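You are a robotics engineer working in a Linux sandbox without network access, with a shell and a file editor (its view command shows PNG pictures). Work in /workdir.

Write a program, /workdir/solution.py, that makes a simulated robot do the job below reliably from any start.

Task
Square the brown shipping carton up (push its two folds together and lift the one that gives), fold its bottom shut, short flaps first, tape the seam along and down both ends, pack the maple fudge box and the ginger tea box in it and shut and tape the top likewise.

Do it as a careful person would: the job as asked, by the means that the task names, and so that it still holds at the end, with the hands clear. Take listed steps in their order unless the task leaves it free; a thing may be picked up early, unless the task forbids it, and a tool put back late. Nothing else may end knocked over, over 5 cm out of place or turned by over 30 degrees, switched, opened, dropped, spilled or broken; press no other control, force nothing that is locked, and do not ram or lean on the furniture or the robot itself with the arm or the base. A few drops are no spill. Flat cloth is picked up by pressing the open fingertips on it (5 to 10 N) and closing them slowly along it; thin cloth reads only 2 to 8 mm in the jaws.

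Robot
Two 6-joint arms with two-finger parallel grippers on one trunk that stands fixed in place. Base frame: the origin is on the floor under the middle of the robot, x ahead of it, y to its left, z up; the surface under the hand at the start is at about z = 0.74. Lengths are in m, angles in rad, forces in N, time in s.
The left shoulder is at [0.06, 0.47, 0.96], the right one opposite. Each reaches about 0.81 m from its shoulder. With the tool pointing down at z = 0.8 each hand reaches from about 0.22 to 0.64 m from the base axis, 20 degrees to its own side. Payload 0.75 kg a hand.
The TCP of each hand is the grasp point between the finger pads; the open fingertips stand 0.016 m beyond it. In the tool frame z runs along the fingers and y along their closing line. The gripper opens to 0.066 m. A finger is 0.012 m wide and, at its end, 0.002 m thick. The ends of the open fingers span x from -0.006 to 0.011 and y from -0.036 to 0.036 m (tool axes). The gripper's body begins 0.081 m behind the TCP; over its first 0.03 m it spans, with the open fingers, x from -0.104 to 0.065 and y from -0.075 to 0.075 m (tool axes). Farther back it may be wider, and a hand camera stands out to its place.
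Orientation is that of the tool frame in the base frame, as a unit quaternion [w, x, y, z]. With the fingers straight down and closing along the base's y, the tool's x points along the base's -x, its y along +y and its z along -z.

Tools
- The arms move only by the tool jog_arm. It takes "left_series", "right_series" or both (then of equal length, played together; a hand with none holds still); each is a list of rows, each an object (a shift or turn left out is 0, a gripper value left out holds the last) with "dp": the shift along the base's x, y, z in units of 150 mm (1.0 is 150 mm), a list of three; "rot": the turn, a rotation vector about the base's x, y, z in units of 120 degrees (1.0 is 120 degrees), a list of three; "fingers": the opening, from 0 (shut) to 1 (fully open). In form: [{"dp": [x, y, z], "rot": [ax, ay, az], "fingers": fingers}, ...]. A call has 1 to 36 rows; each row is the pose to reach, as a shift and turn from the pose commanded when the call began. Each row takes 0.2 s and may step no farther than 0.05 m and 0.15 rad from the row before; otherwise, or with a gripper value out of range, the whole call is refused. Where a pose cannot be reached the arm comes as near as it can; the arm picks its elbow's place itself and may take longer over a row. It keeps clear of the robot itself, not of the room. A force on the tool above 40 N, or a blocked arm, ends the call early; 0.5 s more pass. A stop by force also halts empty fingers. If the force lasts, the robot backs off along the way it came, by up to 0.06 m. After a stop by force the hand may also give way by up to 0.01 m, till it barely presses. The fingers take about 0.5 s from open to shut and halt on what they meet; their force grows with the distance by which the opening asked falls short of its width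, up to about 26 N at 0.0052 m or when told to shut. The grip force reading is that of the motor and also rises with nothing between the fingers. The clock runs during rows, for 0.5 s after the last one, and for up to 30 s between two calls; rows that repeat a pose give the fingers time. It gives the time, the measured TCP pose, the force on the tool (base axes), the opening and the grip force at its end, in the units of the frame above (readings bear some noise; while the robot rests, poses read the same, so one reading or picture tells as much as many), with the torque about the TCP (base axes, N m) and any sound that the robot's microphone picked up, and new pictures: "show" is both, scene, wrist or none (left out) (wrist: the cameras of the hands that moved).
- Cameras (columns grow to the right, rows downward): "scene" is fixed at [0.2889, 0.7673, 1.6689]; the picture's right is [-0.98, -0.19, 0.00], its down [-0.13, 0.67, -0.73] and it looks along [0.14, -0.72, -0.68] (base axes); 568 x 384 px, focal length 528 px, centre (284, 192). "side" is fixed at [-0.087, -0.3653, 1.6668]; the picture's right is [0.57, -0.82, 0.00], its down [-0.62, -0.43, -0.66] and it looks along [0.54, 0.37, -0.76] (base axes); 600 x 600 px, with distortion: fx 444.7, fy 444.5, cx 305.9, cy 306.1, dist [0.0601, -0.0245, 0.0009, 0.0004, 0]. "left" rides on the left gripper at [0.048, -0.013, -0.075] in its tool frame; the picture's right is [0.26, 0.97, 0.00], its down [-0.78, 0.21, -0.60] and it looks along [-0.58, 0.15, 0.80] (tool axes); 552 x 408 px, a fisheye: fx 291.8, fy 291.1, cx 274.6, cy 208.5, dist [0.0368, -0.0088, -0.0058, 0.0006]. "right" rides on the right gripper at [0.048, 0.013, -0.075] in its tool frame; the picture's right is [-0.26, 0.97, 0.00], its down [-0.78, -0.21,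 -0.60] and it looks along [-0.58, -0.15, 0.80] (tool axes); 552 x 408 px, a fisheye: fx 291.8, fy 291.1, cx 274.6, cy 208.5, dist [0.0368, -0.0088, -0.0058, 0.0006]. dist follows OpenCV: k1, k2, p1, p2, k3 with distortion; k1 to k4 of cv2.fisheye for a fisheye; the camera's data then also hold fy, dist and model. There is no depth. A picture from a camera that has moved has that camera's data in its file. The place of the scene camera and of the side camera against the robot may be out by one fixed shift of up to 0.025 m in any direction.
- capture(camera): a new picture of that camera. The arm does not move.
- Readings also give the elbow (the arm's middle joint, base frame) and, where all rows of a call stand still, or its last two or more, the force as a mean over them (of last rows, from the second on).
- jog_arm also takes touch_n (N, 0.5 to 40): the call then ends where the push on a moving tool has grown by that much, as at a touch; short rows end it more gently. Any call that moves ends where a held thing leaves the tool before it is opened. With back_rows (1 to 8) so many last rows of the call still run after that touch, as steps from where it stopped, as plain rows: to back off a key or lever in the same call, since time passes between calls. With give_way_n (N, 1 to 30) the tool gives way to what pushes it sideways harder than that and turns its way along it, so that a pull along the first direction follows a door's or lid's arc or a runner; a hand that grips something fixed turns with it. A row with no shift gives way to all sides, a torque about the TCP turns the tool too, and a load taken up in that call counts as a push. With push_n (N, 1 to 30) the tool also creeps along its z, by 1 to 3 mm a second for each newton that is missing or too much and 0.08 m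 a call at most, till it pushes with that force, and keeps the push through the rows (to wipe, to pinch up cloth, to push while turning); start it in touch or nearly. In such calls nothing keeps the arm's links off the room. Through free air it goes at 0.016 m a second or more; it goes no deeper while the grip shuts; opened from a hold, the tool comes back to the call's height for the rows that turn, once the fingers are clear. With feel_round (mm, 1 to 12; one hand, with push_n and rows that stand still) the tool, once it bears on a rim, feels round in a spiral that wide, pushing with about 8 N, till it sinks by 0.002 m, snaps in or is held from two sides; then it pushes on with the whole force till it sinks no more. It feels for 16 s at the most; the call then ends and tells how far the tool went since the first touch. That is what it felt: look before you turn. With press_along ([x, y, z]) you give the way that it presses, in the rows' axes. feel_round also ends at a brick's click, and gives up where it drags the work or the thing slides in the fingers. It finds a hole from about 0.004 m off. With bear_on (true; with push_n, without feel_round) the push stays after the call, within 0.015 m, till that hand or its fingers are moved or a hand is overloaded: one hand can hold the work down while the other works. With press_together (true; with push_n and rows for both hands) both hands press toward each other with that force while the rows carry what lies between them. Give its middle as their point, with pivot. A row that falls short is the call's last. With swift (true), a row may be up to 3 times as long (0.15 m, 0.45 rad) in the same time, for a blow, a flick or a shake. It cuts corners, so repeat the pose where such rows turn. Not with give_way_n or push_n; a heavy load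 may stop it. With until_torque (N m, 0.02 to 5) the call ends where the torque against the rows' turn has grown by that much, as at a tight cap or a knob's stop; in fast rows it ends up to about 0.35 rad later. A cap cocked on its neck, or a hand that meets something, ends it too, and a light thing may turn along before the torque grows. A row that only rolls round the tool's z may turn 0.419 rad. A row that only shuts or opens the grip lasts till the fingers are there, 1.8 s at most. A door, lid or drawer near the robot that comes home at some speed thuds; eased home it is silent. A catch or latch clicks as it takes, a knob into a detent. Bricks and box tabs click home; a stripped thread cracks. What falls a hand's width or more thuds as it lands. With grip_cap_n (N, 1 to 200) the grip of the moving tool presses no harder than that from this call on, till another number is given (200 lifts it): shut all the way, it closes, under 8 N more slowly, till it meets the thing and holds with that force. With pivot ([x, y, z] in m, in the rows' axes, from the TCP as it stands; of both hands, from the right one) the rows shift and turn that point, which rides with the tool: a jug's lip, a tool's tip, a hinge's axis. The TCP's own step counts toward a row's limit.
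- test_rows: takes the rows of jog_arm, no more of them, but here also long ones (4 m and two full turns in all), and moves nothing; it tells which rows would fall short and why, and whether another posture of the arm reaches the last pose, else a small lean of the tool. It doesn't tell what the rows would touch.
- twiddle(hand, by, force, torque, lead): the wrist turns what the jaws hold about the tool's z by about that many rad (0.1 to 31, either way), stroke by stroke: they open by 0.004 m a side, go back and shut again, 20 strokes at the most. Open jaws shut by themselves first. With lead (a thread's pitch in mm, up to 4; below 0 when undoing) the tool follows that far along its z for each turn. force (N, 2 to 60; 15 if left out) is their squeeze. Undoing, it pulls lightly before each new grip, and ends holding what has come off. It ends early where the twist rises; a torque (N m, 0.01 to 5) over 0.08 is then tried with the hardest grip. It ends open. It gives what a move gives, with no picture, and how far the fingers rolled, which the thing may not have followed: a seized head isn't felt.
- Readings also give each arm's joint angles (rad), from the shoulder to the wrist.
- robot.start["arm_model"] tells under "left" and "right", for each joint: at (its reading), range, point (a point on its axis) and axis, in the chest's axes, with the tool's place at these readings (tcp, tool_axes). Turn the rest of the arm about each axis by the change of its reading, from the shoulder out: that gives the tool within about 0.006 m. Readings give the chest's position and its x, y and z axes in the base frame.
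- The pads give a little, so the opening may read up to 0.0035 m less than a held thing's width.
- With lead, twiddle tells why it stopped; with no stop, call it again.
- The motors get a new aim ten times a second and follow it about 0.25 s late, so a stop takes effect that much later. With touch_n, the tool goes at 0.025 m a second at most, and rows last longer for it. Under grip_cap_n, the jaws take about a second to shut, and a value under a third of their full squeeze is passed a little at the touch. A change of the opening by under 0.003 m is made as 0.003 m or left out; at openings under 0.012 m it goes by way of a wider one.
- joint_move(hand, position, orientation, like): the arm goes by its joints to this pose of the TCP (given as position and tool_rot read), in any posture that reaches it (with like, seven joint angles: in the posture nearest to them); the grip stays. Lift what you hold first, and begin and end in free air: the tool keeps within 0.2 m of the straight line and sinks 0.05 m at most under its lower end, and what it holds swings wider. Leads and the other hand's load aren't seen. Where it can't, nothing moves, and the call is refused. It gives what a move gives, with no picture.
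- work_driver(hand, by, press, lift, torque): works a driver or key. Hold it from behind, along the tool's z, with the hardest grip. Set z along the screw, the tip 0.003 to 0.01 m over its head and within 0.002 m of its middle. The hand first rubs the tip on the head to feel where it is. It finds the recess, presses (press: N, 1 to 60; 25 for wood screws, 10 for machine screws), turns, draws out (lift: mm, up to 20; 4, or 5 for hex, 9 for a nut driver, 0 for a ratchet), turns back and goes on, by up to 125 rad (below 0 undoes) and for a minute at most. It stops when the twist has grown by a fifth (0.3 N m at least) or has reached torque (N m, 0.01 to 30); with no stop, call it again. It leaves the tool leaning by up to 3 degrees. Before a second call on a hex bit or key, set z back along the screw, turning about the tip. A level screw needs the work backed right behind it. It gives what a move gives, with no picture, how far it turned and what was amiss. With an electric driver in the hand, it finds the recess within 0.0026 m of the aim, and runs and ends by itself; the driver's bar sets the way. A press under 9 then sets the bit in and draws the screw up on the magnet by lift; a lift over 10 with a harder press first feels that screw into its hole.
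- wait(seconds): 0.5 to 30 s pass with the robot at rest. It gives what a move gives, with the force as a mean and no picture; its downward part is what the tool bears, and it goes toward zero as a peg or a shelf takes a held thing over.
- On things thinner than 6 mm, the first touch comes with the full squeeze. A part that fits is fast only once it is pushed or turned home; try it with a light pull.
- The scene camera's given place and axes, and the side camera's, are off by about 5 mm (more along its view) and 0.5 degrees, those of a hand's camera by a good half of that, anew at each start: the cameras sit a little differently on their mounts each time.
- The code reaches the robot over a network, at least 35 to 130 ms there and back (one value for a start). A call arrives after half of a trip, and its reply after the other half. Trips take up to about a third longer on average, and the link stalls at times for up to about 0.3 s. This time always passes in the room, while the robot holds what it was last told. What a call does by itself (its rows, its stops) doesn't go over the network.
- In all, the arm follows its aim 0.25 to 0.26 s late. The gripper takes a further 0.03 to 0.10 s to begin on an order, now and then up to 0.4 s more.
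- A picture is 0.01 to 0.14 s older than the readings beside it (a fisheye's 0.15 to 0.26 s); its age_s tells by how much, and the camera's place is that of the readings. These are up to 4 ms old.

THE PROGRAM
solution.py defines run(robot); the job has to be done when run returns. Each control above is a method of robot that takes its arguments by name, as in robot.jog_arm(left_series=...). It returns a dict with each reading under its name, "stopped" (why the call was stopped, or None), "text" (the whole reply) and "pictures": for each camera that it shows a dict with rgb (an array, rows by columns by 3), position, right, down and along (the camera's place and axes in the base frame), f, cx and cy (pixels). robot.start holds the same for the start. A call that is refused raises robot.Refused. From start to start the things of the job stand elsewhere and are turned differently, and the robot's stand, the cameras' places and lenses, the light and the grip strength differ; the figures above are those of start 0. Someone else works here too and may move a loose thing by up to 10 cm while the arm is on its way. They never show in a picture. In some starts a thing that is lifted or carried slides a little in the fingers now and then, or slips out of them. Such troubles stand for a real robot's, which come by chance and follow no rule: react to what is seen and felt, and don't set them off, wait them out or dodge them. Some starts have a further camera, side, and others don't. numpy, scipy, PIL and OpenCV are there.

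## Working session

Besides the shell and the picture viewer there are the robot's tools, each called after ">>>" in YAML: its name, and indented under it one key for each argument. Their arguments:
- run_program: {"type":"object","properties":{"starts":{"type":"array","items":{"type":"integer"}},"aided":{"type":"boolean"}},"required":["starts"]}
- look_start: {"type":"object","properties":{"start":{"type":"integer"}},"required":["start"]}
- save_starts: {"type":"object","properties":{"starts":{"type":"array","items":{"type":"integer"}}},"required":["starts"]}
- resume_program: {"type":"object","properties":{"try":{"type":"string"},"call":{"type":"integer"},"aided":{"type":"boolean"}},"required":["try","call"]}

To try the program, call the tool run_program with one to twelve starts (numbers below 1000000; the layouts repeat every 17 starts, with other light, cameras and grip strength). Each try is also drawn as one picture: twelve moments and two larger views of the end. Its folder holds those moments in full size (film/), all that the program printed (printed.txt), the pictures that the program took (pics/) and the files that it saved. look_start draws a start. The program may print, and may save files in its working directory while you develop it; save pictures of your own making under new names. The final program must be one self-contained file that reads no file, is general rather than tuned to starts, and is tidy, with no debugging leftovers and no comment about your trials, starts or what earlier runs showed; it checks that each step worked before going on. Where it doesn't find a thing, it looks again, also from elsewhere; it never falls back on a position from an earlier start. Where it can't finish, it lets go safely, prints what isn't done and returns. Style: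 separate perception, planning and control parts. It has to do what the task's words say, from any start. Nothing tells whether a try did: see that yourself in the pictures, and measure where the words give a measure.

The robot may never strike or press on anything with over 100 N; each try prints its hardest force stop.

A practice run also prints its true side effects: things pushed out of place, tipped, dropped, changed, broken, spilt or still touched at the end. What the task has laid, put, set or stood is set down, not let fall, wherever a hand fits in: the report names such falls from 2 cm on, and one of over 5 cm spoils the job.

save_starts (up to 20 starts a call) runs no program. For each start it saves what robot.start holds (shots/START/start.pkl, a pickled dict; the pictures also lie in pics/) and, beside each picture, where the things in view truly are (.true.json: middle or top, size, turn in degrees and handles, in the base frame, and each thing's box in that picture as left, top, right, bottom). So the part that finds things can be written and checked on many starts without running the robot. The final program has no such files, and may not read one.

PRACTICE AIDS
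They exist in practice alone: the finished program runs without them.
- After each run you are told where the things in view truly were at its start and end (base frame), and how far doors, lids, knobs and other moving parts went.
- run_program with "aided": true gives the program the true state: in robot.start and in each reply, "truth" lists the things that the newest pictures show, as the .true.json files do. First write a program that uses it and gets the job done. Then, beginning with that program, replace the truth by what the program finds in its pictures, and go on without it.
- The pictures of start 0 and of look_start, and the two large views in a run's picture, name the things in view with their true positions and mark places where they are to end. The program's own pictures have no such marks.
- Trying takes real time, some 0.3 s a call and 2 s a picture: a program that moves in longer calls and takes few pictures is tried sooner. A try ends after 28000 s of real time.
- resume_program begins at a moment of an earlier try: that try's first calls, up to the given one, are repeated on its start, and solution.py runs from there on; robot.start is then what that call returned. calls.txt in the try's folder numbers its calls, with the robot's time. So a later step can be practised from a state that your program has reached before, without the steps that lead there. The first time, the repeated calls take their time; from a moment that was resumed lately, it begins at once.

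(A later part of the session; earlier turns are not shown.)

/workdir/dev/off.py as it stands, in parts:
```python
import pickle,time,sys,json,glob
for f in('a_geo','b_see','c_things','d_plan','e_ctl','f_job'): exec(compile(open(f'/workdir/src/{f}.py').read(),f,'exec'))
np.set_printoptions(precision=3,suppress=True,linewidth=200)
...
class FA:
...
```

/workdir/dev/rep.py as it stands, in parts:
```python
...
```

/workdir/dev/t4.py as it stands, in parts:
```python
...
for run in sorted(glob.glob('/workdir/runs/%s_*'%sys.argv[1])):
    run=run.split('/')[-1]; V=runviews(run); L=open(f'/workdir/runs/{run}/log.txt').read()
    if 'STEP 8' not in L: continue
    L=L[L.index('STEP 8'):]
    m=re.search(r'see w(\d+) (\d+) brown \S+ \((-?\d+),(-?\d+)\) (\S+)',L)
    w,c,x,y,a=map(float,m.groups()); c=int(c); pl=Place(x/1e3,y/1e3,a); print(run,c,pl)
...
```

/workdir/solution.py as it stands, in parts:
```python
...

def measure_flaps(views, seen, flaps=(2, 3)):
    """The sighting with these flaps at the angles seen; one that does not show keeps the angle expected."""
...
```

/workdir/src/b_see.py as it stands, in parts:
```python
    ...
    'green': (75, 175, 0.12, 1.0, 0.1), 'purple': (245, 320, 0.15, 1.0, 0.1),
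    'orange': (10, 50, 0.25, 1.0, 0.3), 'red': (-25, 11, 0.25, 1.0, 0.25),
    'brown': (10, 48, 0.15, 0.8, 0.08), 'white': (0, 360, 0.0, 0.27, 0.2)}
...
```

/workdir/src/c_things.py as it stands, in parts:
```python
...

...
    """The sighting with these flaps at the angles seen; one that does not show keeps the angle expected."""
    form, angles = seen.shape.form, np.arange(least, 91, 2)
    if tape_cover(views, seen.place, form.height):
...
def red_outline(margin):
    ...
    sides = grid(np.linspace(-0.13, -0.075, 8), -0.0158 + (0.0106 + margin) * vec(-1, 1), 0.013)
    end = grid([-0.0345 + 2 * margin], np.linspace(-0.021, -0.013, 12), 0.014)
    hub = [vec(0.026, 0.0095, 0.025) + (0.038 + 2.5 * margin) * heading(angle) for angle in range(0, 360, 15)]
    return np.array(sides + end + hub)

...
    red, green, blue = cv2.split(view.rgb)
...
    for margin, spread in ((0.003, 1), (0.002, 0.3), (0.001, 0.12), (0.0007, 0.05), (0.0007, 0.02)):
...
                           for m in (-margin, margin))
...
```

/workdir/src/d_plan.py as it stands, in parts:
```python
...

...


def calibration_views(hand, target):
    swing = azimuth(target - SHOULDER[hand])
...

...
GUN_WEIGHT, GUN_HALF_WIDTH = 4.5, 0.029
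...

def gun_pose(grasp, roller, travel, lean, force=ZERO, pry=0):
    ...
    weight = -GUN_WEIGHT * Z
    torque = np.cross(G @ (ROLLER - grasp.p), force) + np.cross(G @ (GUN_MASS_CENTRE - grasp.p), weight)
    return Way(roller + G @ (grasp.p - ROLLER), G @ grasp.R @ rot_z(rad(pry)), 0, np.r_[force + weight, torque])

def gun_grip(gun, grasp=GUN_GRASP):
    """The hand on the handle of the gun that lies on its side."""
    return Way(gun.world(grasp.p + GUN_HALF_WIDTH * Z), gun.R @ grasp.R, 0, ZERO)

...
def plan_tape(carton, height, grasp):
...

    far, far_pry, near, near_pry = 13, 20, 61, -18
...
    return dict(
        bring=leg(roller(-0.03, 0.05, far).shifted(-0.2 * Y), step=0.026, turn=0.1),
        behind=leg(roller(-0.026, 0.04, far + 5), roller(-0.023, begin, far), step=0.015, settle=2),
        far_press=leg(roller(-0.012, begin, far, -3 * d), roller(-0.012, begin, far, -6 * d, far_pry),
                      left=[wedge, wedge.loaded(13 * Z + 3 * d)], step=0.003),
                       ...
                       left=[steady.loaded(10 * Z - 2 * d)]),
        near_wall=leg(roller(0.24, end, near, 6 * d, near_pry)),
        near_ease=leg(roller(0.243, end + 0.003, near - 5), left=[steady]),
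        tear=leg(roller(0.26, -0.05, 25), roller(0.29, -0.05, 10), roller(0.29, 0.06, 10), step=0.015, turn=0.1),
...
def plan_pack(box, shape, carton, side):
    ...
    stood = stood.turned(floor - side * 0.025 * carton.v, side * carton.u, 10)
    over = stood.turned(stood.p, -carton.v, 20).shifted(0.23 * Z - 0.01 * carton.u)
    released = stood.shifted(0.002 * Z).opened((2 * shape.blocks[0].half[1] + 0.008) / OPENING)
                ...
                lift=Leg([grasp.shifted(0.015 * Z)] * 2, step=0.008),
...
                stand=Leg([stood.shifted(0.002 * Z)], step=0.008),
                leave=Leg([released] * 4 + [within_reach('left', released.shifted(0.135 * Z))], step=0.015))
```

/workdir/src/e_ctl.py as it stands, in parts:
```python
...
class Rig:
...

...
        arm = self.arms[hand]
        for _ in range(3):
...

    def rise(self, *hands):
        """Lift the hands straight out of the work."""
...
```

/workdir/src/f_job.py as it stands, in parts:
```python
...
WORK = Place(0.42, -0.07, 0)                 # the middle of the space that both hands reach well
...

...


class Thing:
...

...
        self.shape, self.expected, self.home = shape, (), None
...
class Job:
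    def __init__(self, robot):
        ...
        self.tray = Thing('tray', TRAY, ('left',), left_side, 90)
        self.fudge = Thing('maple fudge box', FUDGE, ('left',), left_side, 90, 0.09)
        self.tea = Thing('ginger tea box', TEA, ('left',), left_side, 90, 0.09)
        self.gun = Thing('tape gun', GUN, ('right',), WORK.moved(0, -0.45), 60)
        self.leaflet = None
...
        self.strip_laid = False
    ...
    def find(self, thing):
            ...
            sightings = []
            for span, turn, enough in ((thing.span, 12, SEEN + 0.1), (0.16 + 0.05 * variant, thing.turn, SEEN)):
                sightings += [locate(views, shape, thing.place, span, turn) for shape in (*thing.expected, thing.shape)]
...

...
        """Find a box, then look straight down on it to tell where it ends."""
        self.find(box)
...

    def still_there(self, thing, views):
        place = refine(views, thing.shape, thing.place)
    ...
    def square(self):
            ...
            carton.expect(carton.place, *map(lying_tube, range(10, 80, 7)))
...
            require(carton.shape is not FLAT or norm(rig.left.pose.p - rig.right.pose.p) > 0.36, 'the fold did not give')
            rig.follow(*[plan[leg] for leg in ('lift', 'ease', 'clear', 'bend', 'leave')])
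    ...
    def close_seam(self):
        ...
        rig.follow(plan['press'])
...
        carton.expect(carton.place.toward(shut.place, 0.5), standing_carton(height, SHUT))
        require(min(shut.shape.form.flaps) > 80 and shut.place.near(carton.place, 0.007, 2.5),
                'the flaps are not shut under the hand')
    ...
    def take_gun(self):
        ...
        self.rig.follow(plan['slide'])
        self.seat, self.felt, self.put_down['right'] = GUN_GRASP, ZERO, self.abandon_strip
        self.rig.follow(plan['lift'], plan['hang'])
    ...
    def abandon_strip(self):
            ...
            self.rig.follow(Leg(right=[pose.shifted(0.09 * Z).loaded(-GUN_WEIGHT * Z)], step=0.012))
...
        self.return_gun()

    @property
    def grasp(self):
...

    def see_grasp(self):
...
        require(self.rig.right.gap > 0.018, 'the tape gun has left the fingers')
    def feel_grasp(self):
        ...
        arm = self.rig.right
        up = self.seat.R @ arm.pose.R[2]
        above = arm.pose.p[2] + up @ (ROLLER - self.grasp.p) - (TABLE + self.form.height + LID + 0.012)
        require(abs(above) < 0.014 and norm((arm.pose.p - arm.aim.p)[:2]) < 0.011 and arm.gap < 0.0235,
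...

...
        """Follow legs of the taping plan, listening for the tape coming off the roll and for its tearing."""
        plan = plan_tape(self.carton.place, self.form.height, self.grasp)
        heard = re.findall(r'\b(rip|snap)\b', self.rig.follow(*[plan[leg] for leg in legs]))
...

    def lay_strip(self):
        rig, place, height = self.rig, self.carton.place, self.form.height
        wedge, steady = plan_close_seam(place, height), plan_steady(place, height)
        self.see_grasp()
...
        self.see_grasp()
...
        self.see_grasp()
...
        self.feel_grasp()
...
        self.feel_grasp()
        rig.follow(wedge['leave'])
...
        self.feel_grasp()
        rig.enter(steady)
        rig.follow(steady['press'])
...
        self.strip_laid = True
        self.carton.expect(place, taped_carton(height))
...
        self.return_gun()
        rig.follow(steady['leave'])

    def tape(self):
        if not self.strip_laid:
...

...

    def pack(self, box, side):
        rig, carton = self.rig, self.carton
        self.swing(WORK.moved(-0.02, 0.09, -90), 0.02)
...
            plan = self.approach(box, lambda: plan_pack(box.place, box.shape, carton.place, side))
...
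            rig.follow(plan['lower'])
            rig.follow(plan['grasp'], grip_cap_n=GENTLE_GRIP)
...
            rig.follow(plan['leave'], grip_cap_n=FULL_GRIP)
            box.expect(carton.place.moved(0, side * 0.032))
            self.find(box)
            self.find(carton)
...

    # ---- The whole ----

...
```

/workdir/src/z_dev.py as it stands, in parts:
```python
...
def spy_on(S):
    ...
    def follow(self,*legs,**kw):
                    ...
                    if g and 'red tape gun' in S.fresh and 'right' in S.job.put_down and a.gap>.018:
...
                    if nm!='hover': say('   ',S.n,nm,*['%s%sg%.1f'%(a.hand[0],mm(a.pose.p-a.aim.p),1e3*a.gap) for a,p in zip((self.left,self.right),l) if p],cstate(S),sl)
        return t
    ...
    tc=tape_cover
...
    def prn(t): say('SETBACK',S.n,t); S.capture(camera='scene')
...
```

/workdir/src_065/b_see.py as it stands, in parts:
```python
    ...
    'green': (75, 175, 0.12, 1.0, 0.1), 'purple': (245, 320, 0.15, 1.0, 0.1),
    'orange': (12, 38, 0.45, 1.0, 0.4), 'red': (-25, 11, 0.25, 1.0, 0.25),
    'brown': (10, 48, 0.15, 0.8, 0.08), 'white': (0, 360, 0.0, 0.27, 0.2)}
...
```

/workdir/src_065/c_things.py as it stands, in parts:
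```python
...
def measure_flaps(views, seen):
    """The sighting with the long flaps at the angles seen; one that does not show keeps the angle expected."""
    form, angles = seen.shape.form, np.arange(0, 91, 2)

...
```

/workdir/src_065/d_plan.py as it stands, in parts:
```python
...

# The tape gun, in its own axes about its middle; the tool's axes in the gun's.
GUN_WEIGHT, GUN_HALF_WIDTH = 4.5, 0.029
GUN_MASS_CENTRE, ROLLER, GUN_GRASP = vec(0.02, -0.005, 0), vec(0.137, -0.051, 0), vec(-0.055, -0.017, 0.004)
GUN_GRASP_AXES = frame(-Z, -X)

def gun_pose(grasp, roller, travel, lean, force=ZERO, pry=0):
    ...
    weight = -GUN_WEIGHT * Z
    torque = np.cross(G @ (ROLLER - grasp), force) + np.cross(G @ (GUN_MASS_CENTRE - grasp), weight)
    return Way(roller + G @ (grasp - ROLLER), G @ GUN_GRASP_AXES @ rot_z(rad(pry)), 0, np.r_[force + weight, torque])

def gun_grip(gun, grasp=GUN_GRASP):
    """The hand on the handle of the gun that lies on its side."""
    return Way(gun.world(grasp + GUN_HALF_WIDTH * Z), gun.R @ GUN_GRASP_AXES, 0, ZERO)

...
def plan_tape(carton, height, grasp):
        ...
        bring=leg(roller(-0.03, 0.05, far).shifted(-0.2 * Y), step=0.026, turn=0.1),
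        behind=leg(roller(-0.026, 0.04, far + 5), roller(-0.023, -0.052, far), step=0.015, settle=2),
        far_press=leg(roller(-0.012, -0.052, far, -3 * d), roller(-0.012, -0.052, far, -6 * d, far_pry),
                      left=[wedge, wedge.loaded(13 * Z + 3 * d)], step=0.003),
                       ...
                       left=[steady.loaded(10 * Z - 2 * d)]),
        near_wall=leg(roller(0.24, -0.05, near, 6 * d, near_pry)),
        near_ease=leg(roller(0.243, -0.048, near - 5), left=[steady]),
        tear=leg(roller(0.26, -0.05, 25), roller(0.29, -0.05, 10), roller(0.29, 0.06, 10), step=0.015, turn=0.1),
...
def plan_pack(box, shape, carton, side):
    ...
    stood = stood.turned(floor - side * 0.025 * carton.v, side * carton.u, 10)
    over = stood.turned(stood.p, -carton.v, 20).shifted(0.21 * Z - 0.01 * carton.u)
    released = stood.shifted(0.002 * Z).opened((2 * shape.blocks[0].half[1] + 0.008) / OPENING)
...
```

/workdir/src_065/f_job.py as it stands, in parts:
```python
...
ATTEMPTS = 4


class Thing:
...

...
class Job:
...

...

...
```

```bash
cd /workdir/dev && python3 - <<'E'
from rep import rep
rep('c_things',("def gun_seat(view, grasp, axes):",None),'''def gun_seat(view, grasp):
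    """The tool's pose in the held gun's axes, which may have slid and swivelled away from the planned grasp."""
    red, green, blue = cv2.split(view.rgb)
    redness = ((red - 2 * green + blue) / (red + green + blue + 30)).clip(0, 0.16)
    random, slips = np.random.default_rng(0), np.zeros((1, 4))
    for margin, spread in ((0.003, 1), (0.002, 0.3), (0.001, 0.12), (0.0007, 0.05), (0.0007, 0.02)):
        slips = random.choice(slips, 3000) + random.normal(size=(3000, 4)) * spread * (0.015, 0, 0.01, 0.1)
        points, axes = grasp.p + slips[:, None, :3], Rotation.from_rotvec(slips[:, 3:] * Y).as_matrix() @ grasp.R
        inside, outside = (sample(redness, view.project_held((red_outline(m) - points) @ axes))
                           for m in (-margin, margin))
        slips = slips[np.argsort((outside - inside).mean(1) + 0.05 * abs(slips[:, 3]))[:30]]
    slip = slips.mean(0)
    return Way(grasp.p + slip[:3], rot_y(slip[3]) @ grasp.R)
''',"grid([-0.031 + 2","grid([-0.0345 + 2","vec(0.0295, 0.0095","vec(0.026, 0.0095",
'''def measure_flaps(views, seen, flaps=(2, 3)):''','''def measure_flaps(views, seen, flaps=(2, 3), least=0):''',"np.arange(0, 91, 2)","np.arange(least, 91, 2)")
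rep('b_see',"'orange': (12, 38, 0.45, 1.0, 0.4)","'orange': (10, 50, 0.25, 1.0, 0.3)")
rep('d_plan',
"""# The tape gun, in its own axes about its middle; the tool's axes in the gun's.""","""# The tape gun and the tool that holds it, in the gun's own axes about its middle.""",
"""GUN_MASS_CENTRE, ROLLER, GUN_GRASP = vec(0.02, -0.005, 0), vec(0.137, -0.051, 0), vec(-0.055, -0.017, 0.004)
GUN_GRASP_AXES = frame(-Z, -X)""","""GUN_MASS_CENTRE, ROLLER = vec(0.02, -0.005, 0), vec(0.137, -0.051, 0)
GUN_GRASP = Way(vec(-0.055, -0.017, 0.004), frame(-Z, -X))""",
"(ROLLER - grasp), force) + np.cross(G @ (GUN_MASS_CENTRE - grasp)","(ROLLER - grasp.p), force) + np.cross(G @ (GUN_MASS_CENTRE - grasp.p)",
"(grasp - ROLLER), G @ GUN_GRASP_AXES","(grasp.p - ROLLER), G @ grasp.R",
"gun.world(grasp + GUN_HALF_WIDTH * Z), gun.R @ GUN_GRASP_AXES","gun.world(grasp.p + GUN_HALF_WIDTH * Z), gun.R @ grasp.R",
"    far, far_pry, near, near_pry = 13, 20, 61, -18\n","    far, far_pry, near, near_pry = 13, 20, 61, -18\n    begin, end = (-0.053, -0.057) if height == ON_FLAPS else (-0.047, -0.054)\n",
"roller(-0.023, -0.052, far)","roller(-0.023, begin, far)",
"roller(-0.012, -0.052, far, -3 * d), roller(-0.012, -0.052, far,","roller(-0.012, begin, far, -3 * d), roller(-0.012, begin, far,",
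"roller(0.24, -0.05, near,","roller(0.24, end, near,","roller(0.243, -0.048, near - 5)","roller(0.243, end + 0.003, near - 5)",
'''def calibration_views''','''def lid_view(carton, height):
    return viewpoint('right', carton.at(0.02, 0, height + LID), 33, 0.42, height + 1.16)


def calibration_views''',
".shifted(0.21 * Z - 0.01 * carton.u)",".shifted(0.23 * Z - 0.01 * carton.u)",
("                carry=Leg([grasp.shifted(0.12","                stand=Leg"),
"""                carry=Leg([grasp.shifted(0.09 * Z), within_reach('left', grasp.shifted(0.225 * Z)), over], step=0.024),
                enter=Leg([stood.turned(stood.p, -carton.v, 12).shifted(0.1 * Z)], step=0.018, settle=1),
""")
rep('e_ctl','''    def rise(self, *hands):''','''    def skim(self, hand):
        """Raise a fingertip that has stuck on the table until it slides on to its aim."""
        arm = self.arms[hand]
        for _ in range(3):
            if norm((arm.aim.p - arm.pose.p)[:2]) > 0.01:
                arm.trim = arm.trim + 0.0015 * Z
                self._jog([arm], [[arm.command.shifted(0.0015 * Z)]])

    def rise(self, *hands):''')
rep('f_job',"ATTEMPTS = 4\n","""ATTEMPTS = 6

# What the tape may be heard to do while a strip begins, is held, is laid, ends and is torn off.
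BEGINS, HOLDS, RUNS, ENDS, TEARS = '.*rip', '(rip)*', '(rip)+', 'rip.*', '.*'
""",
"        self.slip, self.felt = 0.0, ZERO     # the gun's shift in the fingers, as seen and as felt","        self.seat, self.felt = GUN_GRASP, ZERO   # how the gun is seen to be held, and the correction felt",
"self.slip, self.felt, self.put_down['right'] = 0.0, ZERO,","self.seat, self.felt, self.put_down['right'] = GUN_GRASP, ZERO,",
"self.grasp - self.felt","self.seat",
"        return GUN_GRASP - self.slip * X + self.felt","        return self.seat.shifted(self.felt)",
"        self.slip = handle_slip(*self.rig.look('right'))","        self.seat = gun_seat(*self.rig.look('right'), GUN_GRASP)",
"up = GUN_GRASP_AXES @","up = self.seat.R @","(ROLLER - self.grasp)","(ROLLER - self.grasp.p)",
"            self.roll('leave', tearing=True)\n        self.return_gun()\n\n    @","            self.roll(TEARS, 'leave')\n        self.return_gun()\n\n    @",
("    def roll(self","    def tape(self"),'''    def roll(self, sounds, *legs):
        """Follow legs of the taping plan, listening for the tape coming off the roll and for its tearing."""
        plan = plan_tape(self.carton.place, self.form.height, self.grasp)
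        heard = re.findall(r'\\b(rip|snap)\\b', self.rig.follow(*[plan[leg] for leg in legs]))
        require(re.fullmatch(sounds, ''.join(heard)), 'the tape tore off too soon' if heard else 'no tape came off')

    def lay_strip(self):
        rig, place, height = self.rig, self.carton.place, self.form.height
        wedge, steady = plan_close_seam(place, height), plan_steady(place, height)
        self.see_grasp()
        require(self.seat.distance(GUN_GRASP, 0.016, 0.14) < 1, 'the tape gun has slid in the fingers')
        self.roll(TEARS, 'bring')
        self.see_grasp()
        self.roll(TEARS, 'behind')
        self.roll(BEGINS, 'far_press', 'far_wall', 'far_ease')
        self.see_grasp()
        self.roll(HOLDS, 'far_edge')
        self.feel_grasp()
        self.roll(RUNS, 'first_half')
        self.feel_grasp()
        rig.follow(wedge['leave'])
        self.roll(RUNS, 'second_half')
        self.feel_grasp()
        rig.enter(steady)
        rig.follow(steady['press'])
        self.roll(HOLDS, 'near_edge', 'near_press')
        self.roll(ENDS, 'near_wall')
        self.strip_laid = True
        self.carton.expect(place, taped_carton(height))
        self.roll(TEARS, 'near_ease', 'tear', 'leave')
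        self.return_gun()
        rig.follow(steady['leave'])

''',
"""        views = rig.look_from(right=side_view('right', carton.middle))
        shut = measure_flaps(views, locate(views, standing_carton(height, SHUT), carton.place, 0.015, 4))""",
"""        views = rig.look_from(right=lid_view(carton.place, height))
        shut = measure_flaps(views, locate(views, standing_carton(height, SHUT), carton.place, 0.015, 4), least=40)""",
"shut.place.near(carton.place, 0.005, 1.5)","shut.place.near(carton.place, 0.007, 2.5)",
"""            rig.follow(plan['lower'], plan['touch'], plan['push'])
""","""            rig.follow(plan['lower'], plan['touch'])
            rig.skim('right')
            rig.follow(plan['push'])
""",
"""    def __init__(self, name, shape, hands, guess, turn):
        self.name, self.hands, self.place, self.turn = name, hands, guess, turn""",
"""    def __init__(self, name, shape, hands, guess, turn, span=0.03):
        self.name, self.hands, self.place, self.turn, self.span = name, hands, guess, turn, span""",
"FUDGE, ('left',), left_side, 90)","FUDGE, ('left',), left_side, 90, 0.09)","TEA, ('left',), left_side, 90)","TEA, ('left',), left_side, 90, 0.09)",
"((0.03, 12, SEEN + 0.1)","((thing.span, 12, SEEN + 0.1)",
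"""    def still_there(""","""    def see_box(self, box):
        \"\"\"Find a box, then look straight down on it to tell where it ends.\"\"\"
        self.find(box)
        views = self.find(box)
        box.note(best(fit(views, box.shape, box.place.moved(along, 0)) for along in np.linspace(-0.032, 0.032, 9)))

    def still_there(""",
("    def pack(self","    # ---- The whole"),'''    def packed(self, box):
        along, across, _ = abs(self.carton.place.local(box.place.p))
        return along < END - 0.03 and across < SIDE

    def pack(self, box, side):
        rig, carton = self.rig, self.carton
        self.swing(WORK.moved(-0.02, 0.09, -90), 0.02)
        if not box.home:
            box.place = box.home = self.tray.place
        self.see_box(box)
        if not self.packed(box):
            plan = self.approach(box, lambda: plan_pack(box.place, box.shape, carton.place, side))
            require(self.still_there(carton, rig.look_from(right=side_view('right', carton.middle))),
                    'the carton has moved')
            rig.follow(plan['lower'])
            rig.follow(plan['grasp'], grip_cap_n=GENTLE_GRIP)
            width = 2 * box.shape.blocks[0].half[1]
            require(abs(rig.left.gap - width) < 0.004, f'the {box.name} is not in the fingers')
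            rig.follow(plan['lift'], plan['carry'], plan['enter'], plan['stand'])
            rig.follow(plan['leave'], grip_cap_n=FULL_GRIP)
            box.expect(carton.place.moved(0, side * 0.032))
            self.find(box)
            self.find(carton)
        require(self.packed(box), f'the {box.name} is not in the carton')

''')
rep('z_dev',("                        Gm=a.pose.R","                    if nm!='hover'"),
"""                        Gm=a.pose.R@GUN_GRASP.R.T; sl='slip'+mm(Gm.T@(vec(*g['centre'])-a.pose.p)+GUN_GRASP.p)+mm(GUN_GRASP.p-S.job.grasp.p)+'%.1f'%deg(rotvec(S.job.seat.R@GUN_GRASP.R.T)[1])
""","    def tcov(*a): r=tc(*a); say('   cover %.2f'%r); return r","    def tcov(*a): r=tc(*a); r and say('   cover %.2f'%r); return r")
E
grep -h -A3 " clear l.*" ../runs/066*/log.txt | grep -B2 "meas" | grep -v "^--\|cover" | sed 's/.*az/az/; s/.*w90/ ->/' | paste - - | cut -c1-90
cat > t9.py <<'E'
exec(open('off.py').read())
import re
for run in sorted(glob.glob('/workdir/runs/066_*')):
    run=run.split('/')[-1]; V=runviews(run); L=open(f'/workdir/runs/{run}/log.txt').read()
    if 'STEP 8' not in L: continue
    g=re.findall(r'green \S+ \((-?\d+),(-?\d+)\) (\S+)',L)[-1]; tray=Place(int(g[0])/1e3,int(g[1])/1e3,float(g[2]))
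    c=int(re.search(r'see w(\d+) (\d+) brown',L[L.index('STEP 8'):]).group(2)); c=min(k for k in V if k>c); v=V[c]; o=[]
    for sh,n in((FUDGE,'maple fudge box'),(TEA,'ginger tea box')):
        s=locate([v],sh,tray,.09,12); w=locate([v],sh,tray,.21,90); o+=[round(s.score,2),err(s.place,tplace(v.T[n]),180),round(w.score,2),err(w.place,tplace(v.T[n]),180)]
    print(run,*o,sample(v.hsv,v.project(tplace(v.T['maple fudge box']).world(FUDGE.spots))).mean(0))
E
python3 t9.py
```

```text
az-87 w87 b(96,98,0,0) t(0,0,1,0) 	 -> (82,90,0,0)
az-89 w87 b(94,95,-2,-2) t(0,0,2,0) 	 -> (64,90,0,0)
az90 w87 b(90,90,90,90) t(89,95,-2,-1) 	 -> (88,90,0,0)
az-87 w87 b(95,98,0,0) t(0,0,1,0) 	 -> (82,90,0,0)
az83 w87 b(90,90,90,90) t(89,96,1,-1) 	 -> (72,90,0,0)
az-87 w87 b(97,100,0,0) t(0,0,1,0) 	 -> (62,90,0,0)
az91 w87 b(90,90,90,90) t(92,96,0,-1) 	 -> (90,90,0,0)
az-87 w87 b(95,97,1,1) t(0,0,1,0) 	 -> (0,90,0,0)
az-88 w87 b(96,95,0,0) t(0,0,2,0) 	 -> (0,90,0,0)
az90 w87 b(90,90,90,90) t(88,94,-1,-1) 	 -> (72,90,0,0)
az-89 w87 b(95,93,0,0) t(0,0,2,0) 	 -> (76,90,0,0)
az90 w88 b(90,90,90,90) t(89,95,-1,-1) 	 -> (88,90,0,0)
az-87 w87 b(93,94,0,0) t(0,0,1,0) 	 -> (64,90,0,0)
az91 w87 b(90,90,90,90) t(90,94,-1,-1) 	 -> (72,90,0,0)
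066_start0 0.31 (-39,7,2.3) 0.42 (-203,45,59.3) 0.69 (-1,5,-0.5) 0.7 (-1,5,-0.5) [50.004  0.25   0.924]
066_start12 0.7 (1,1,0.6) 0.7 (1,1,0.6) 0.65 (1,0,1.4) 0.65 (1,0,1.5) [25.293  0.653  0.967]
066_start13 0.84 (5,2,-0.2) 0.84 (5,2,-0.2) 0.77 (3,3,0.2) 0.77 (3,3,0.1) [25.331  0.439  0.893]
066_start2 0.74 (-3,2,-0.1) 0.72 (-3,2,-0.1) 0.72 (-3,1,0.2) 0.73 (-3,1,0.2) [28.5    0.527  0.975]
066_start6 0.68 (-6,6,-0.4) 0.68 (-6,6,-0.5) 0.71 (-5,5,0.8) 0.71 (-5,5,0.7) [24.863  0.584  0.846]
066_start8 0.83 (0,5,0.6) 0.83 (0,5,0.6) 0.69 (-1,5,1.0) 0.7 (-1,5,1.0) [27.371  0.45   0.919]
066_start9 0.87 (2,1,-0.0) 0.87 (2,1,-0.0) 0.77 (1,1,-1.1) 0.78 (1,1,-1.1) [31.811  0.474  0.998]
```

```bash
cd /workdir/dev && python3 - <<'E'
from rep import rep
rep('b_see',"'orange': (10, 50, 0.25, 1.0, 0.3)","'orange': (10, 65, 0.08, 1.0, 0.3)")
E
python3 t9.py | cut -c1-60; grep -h -A4 " clear l.*b(9" ../runs/066_start{3,6}/log.txt | grep pinch | cut -c1-20; python3 t5.py 3 066_start3:153 066_start6:151 066_start0:167
```

```text
066_start0 0.72 (-2,2,-0.6) 0.72 (-2,2,-0.6) 0.69 (-1,5,-0.5
066_start12 0.7 (1,1,0.6) 0.7 (1,1,0.6) 0.65 (1,0,1.4) 0.65 
066_start13 0.84 (5,2,-0.2) 0.85 (5,2,-0.1) 0.77 (3,3,0.2) 0
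066_start2 0.74 (-3,2,-0.1) 0.72 (-3,2,-0.1) 0.72 (-3,1,0.2)
066_start6 0.68 (-6,6,-0.4) 0.68 (-6,6,-0.5) 0.71 (-5,5,0.8)
066_start8 0.83 (0,5,0.6) 0.83 (0,5,0.6) 0.69 (-1,5,1.0) 0.7
066_start9 0.87 (2,1,-0.0) 0.87 (2,1,-0.0) 0.77 (1,1,-1.1) 0
    155 pinch l(-1,-
    151 pinch l(-1,-
    374 pinch l(0,1,
```

View /workdir/v/a.png

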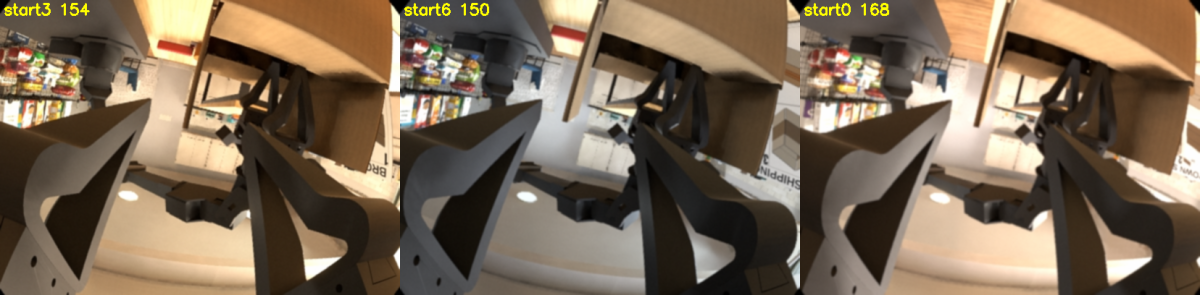

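```bash
cd /workdir/dev && python3 - <<'E'
from rep import rep
rep('c_things',"def tape_cover(",'''def short_flap_down(view, place, height):
    """Whether the dark finger that holds the nearer short flap down shows above that flap."""
    lines = [grid([x], np.linspace(0, 0.04, 15), height + END_RIM + z) for x, z in ((-0.05, 0.018), (-0.1, 0))]
    finger, flap = sample(view.hsv, view.project(place.world(lines)))[..., 2]
    return finger.min() < 0.6 * np.median(flap)


def tape_cover(''',"def measure_flaps(views, seen, flaps=(2, 3), least=0):\n    \"\"\"The sighting with these flaps","def measure_flaps(views, seen, least=0):\n    \"\"\"The sighting with the long flaps","for i in flaps:","for i in (2, 3):")
rep('f_job',("            if release:\n","            self.pinch(pinched"),"""            require(not release or short_flap_down(*rig.look('left'), carton.place, height), 'a short flap has sprung up')
""")
rep('z_dev',"def g(views,seen,*a):\n            s=f(views,seen,*a)","def g(views,seen,**a):\n            s=f(views,seen,**a)")
E
cat > t1.py <<'E'
exec(open('off.py').read())
import re
o=[]
for run in sorted(glob.glob('/workdir/runs/066_*')):
    run=run.split('/')[-1]; V=runviews(run); L=open(f'/workdir/runs/{run}/log.txt').read()
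    for m in re.finditer(r'(\d+) clear l\S+ C\((-?\d+),(-?\d+),(866|792)\) az(\S+)',L):
        c,x,y,z,a=map(int,m.groups()); v=V[min(k for k in V if k>c)]; h=ON_FLAPS if z>800 else ON_BOTTOM; pl=facing(Place(x/1e3,y/1e3,a),-90)
        lines = [grid([x], np.linspace(0, 0.04, 15), h + END_RIM + z) for x, z in ((-0.05, 0.018), (-0.1, 0))]
        f,g=sample(v.hsv, v.project(pl.world(lines)))[..., 2]; o.append(100*f.min()/np.median(g))
print(ii(o))
ims=[]
for run,c in(('066_start3',307),('066_start2',544),('066_start3',178)):
    V=runviews(run); v=V[c]; t=v.T['red tape gun']; print(t); pl=tplace(t)
    ims+=[cv2.resize(np.uint8(v.rgb),(400,295)),ortho(v,pl,.05,(-.18,.18),(-.09,.09),.0006)]
sheet(ims,2)
E
python3 t1.py
```

```text
(5,2,1,4,1,10,1,11,6,2,4,1,1,2)
{'name': 'red tape gun', 'centre': [0.473, -0.651, 0.767], 'size': [0.307, 0.125, 0.058], 'yaw': -164.0, 'tilt': 176, 'foot_top_z': [0.727, 0.808], 'handles': [[0.568, -0.642, 0.761]]}
{'name': 'red tape gun', 'centre': [0.58, -0.398, 0.767], 'size': [0.307, 0.125, 0.058], 'yaw': -142.0, 'tilt': 176, 'foot_top_z': [0.727, 0.807], 'handles': [[0.665, -0.355, 0.761]]}
{'name': 'red tape gun', 'centre': [0.36, -0.57, 0.769], 'size': [0.307, 0.125, 0.058], 'yaw': 0.0, 'tilt': 0, 'foot_top_z': [0.74, 0.798], 'handles': [[0.266, -0.587, 0.769]]}
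```

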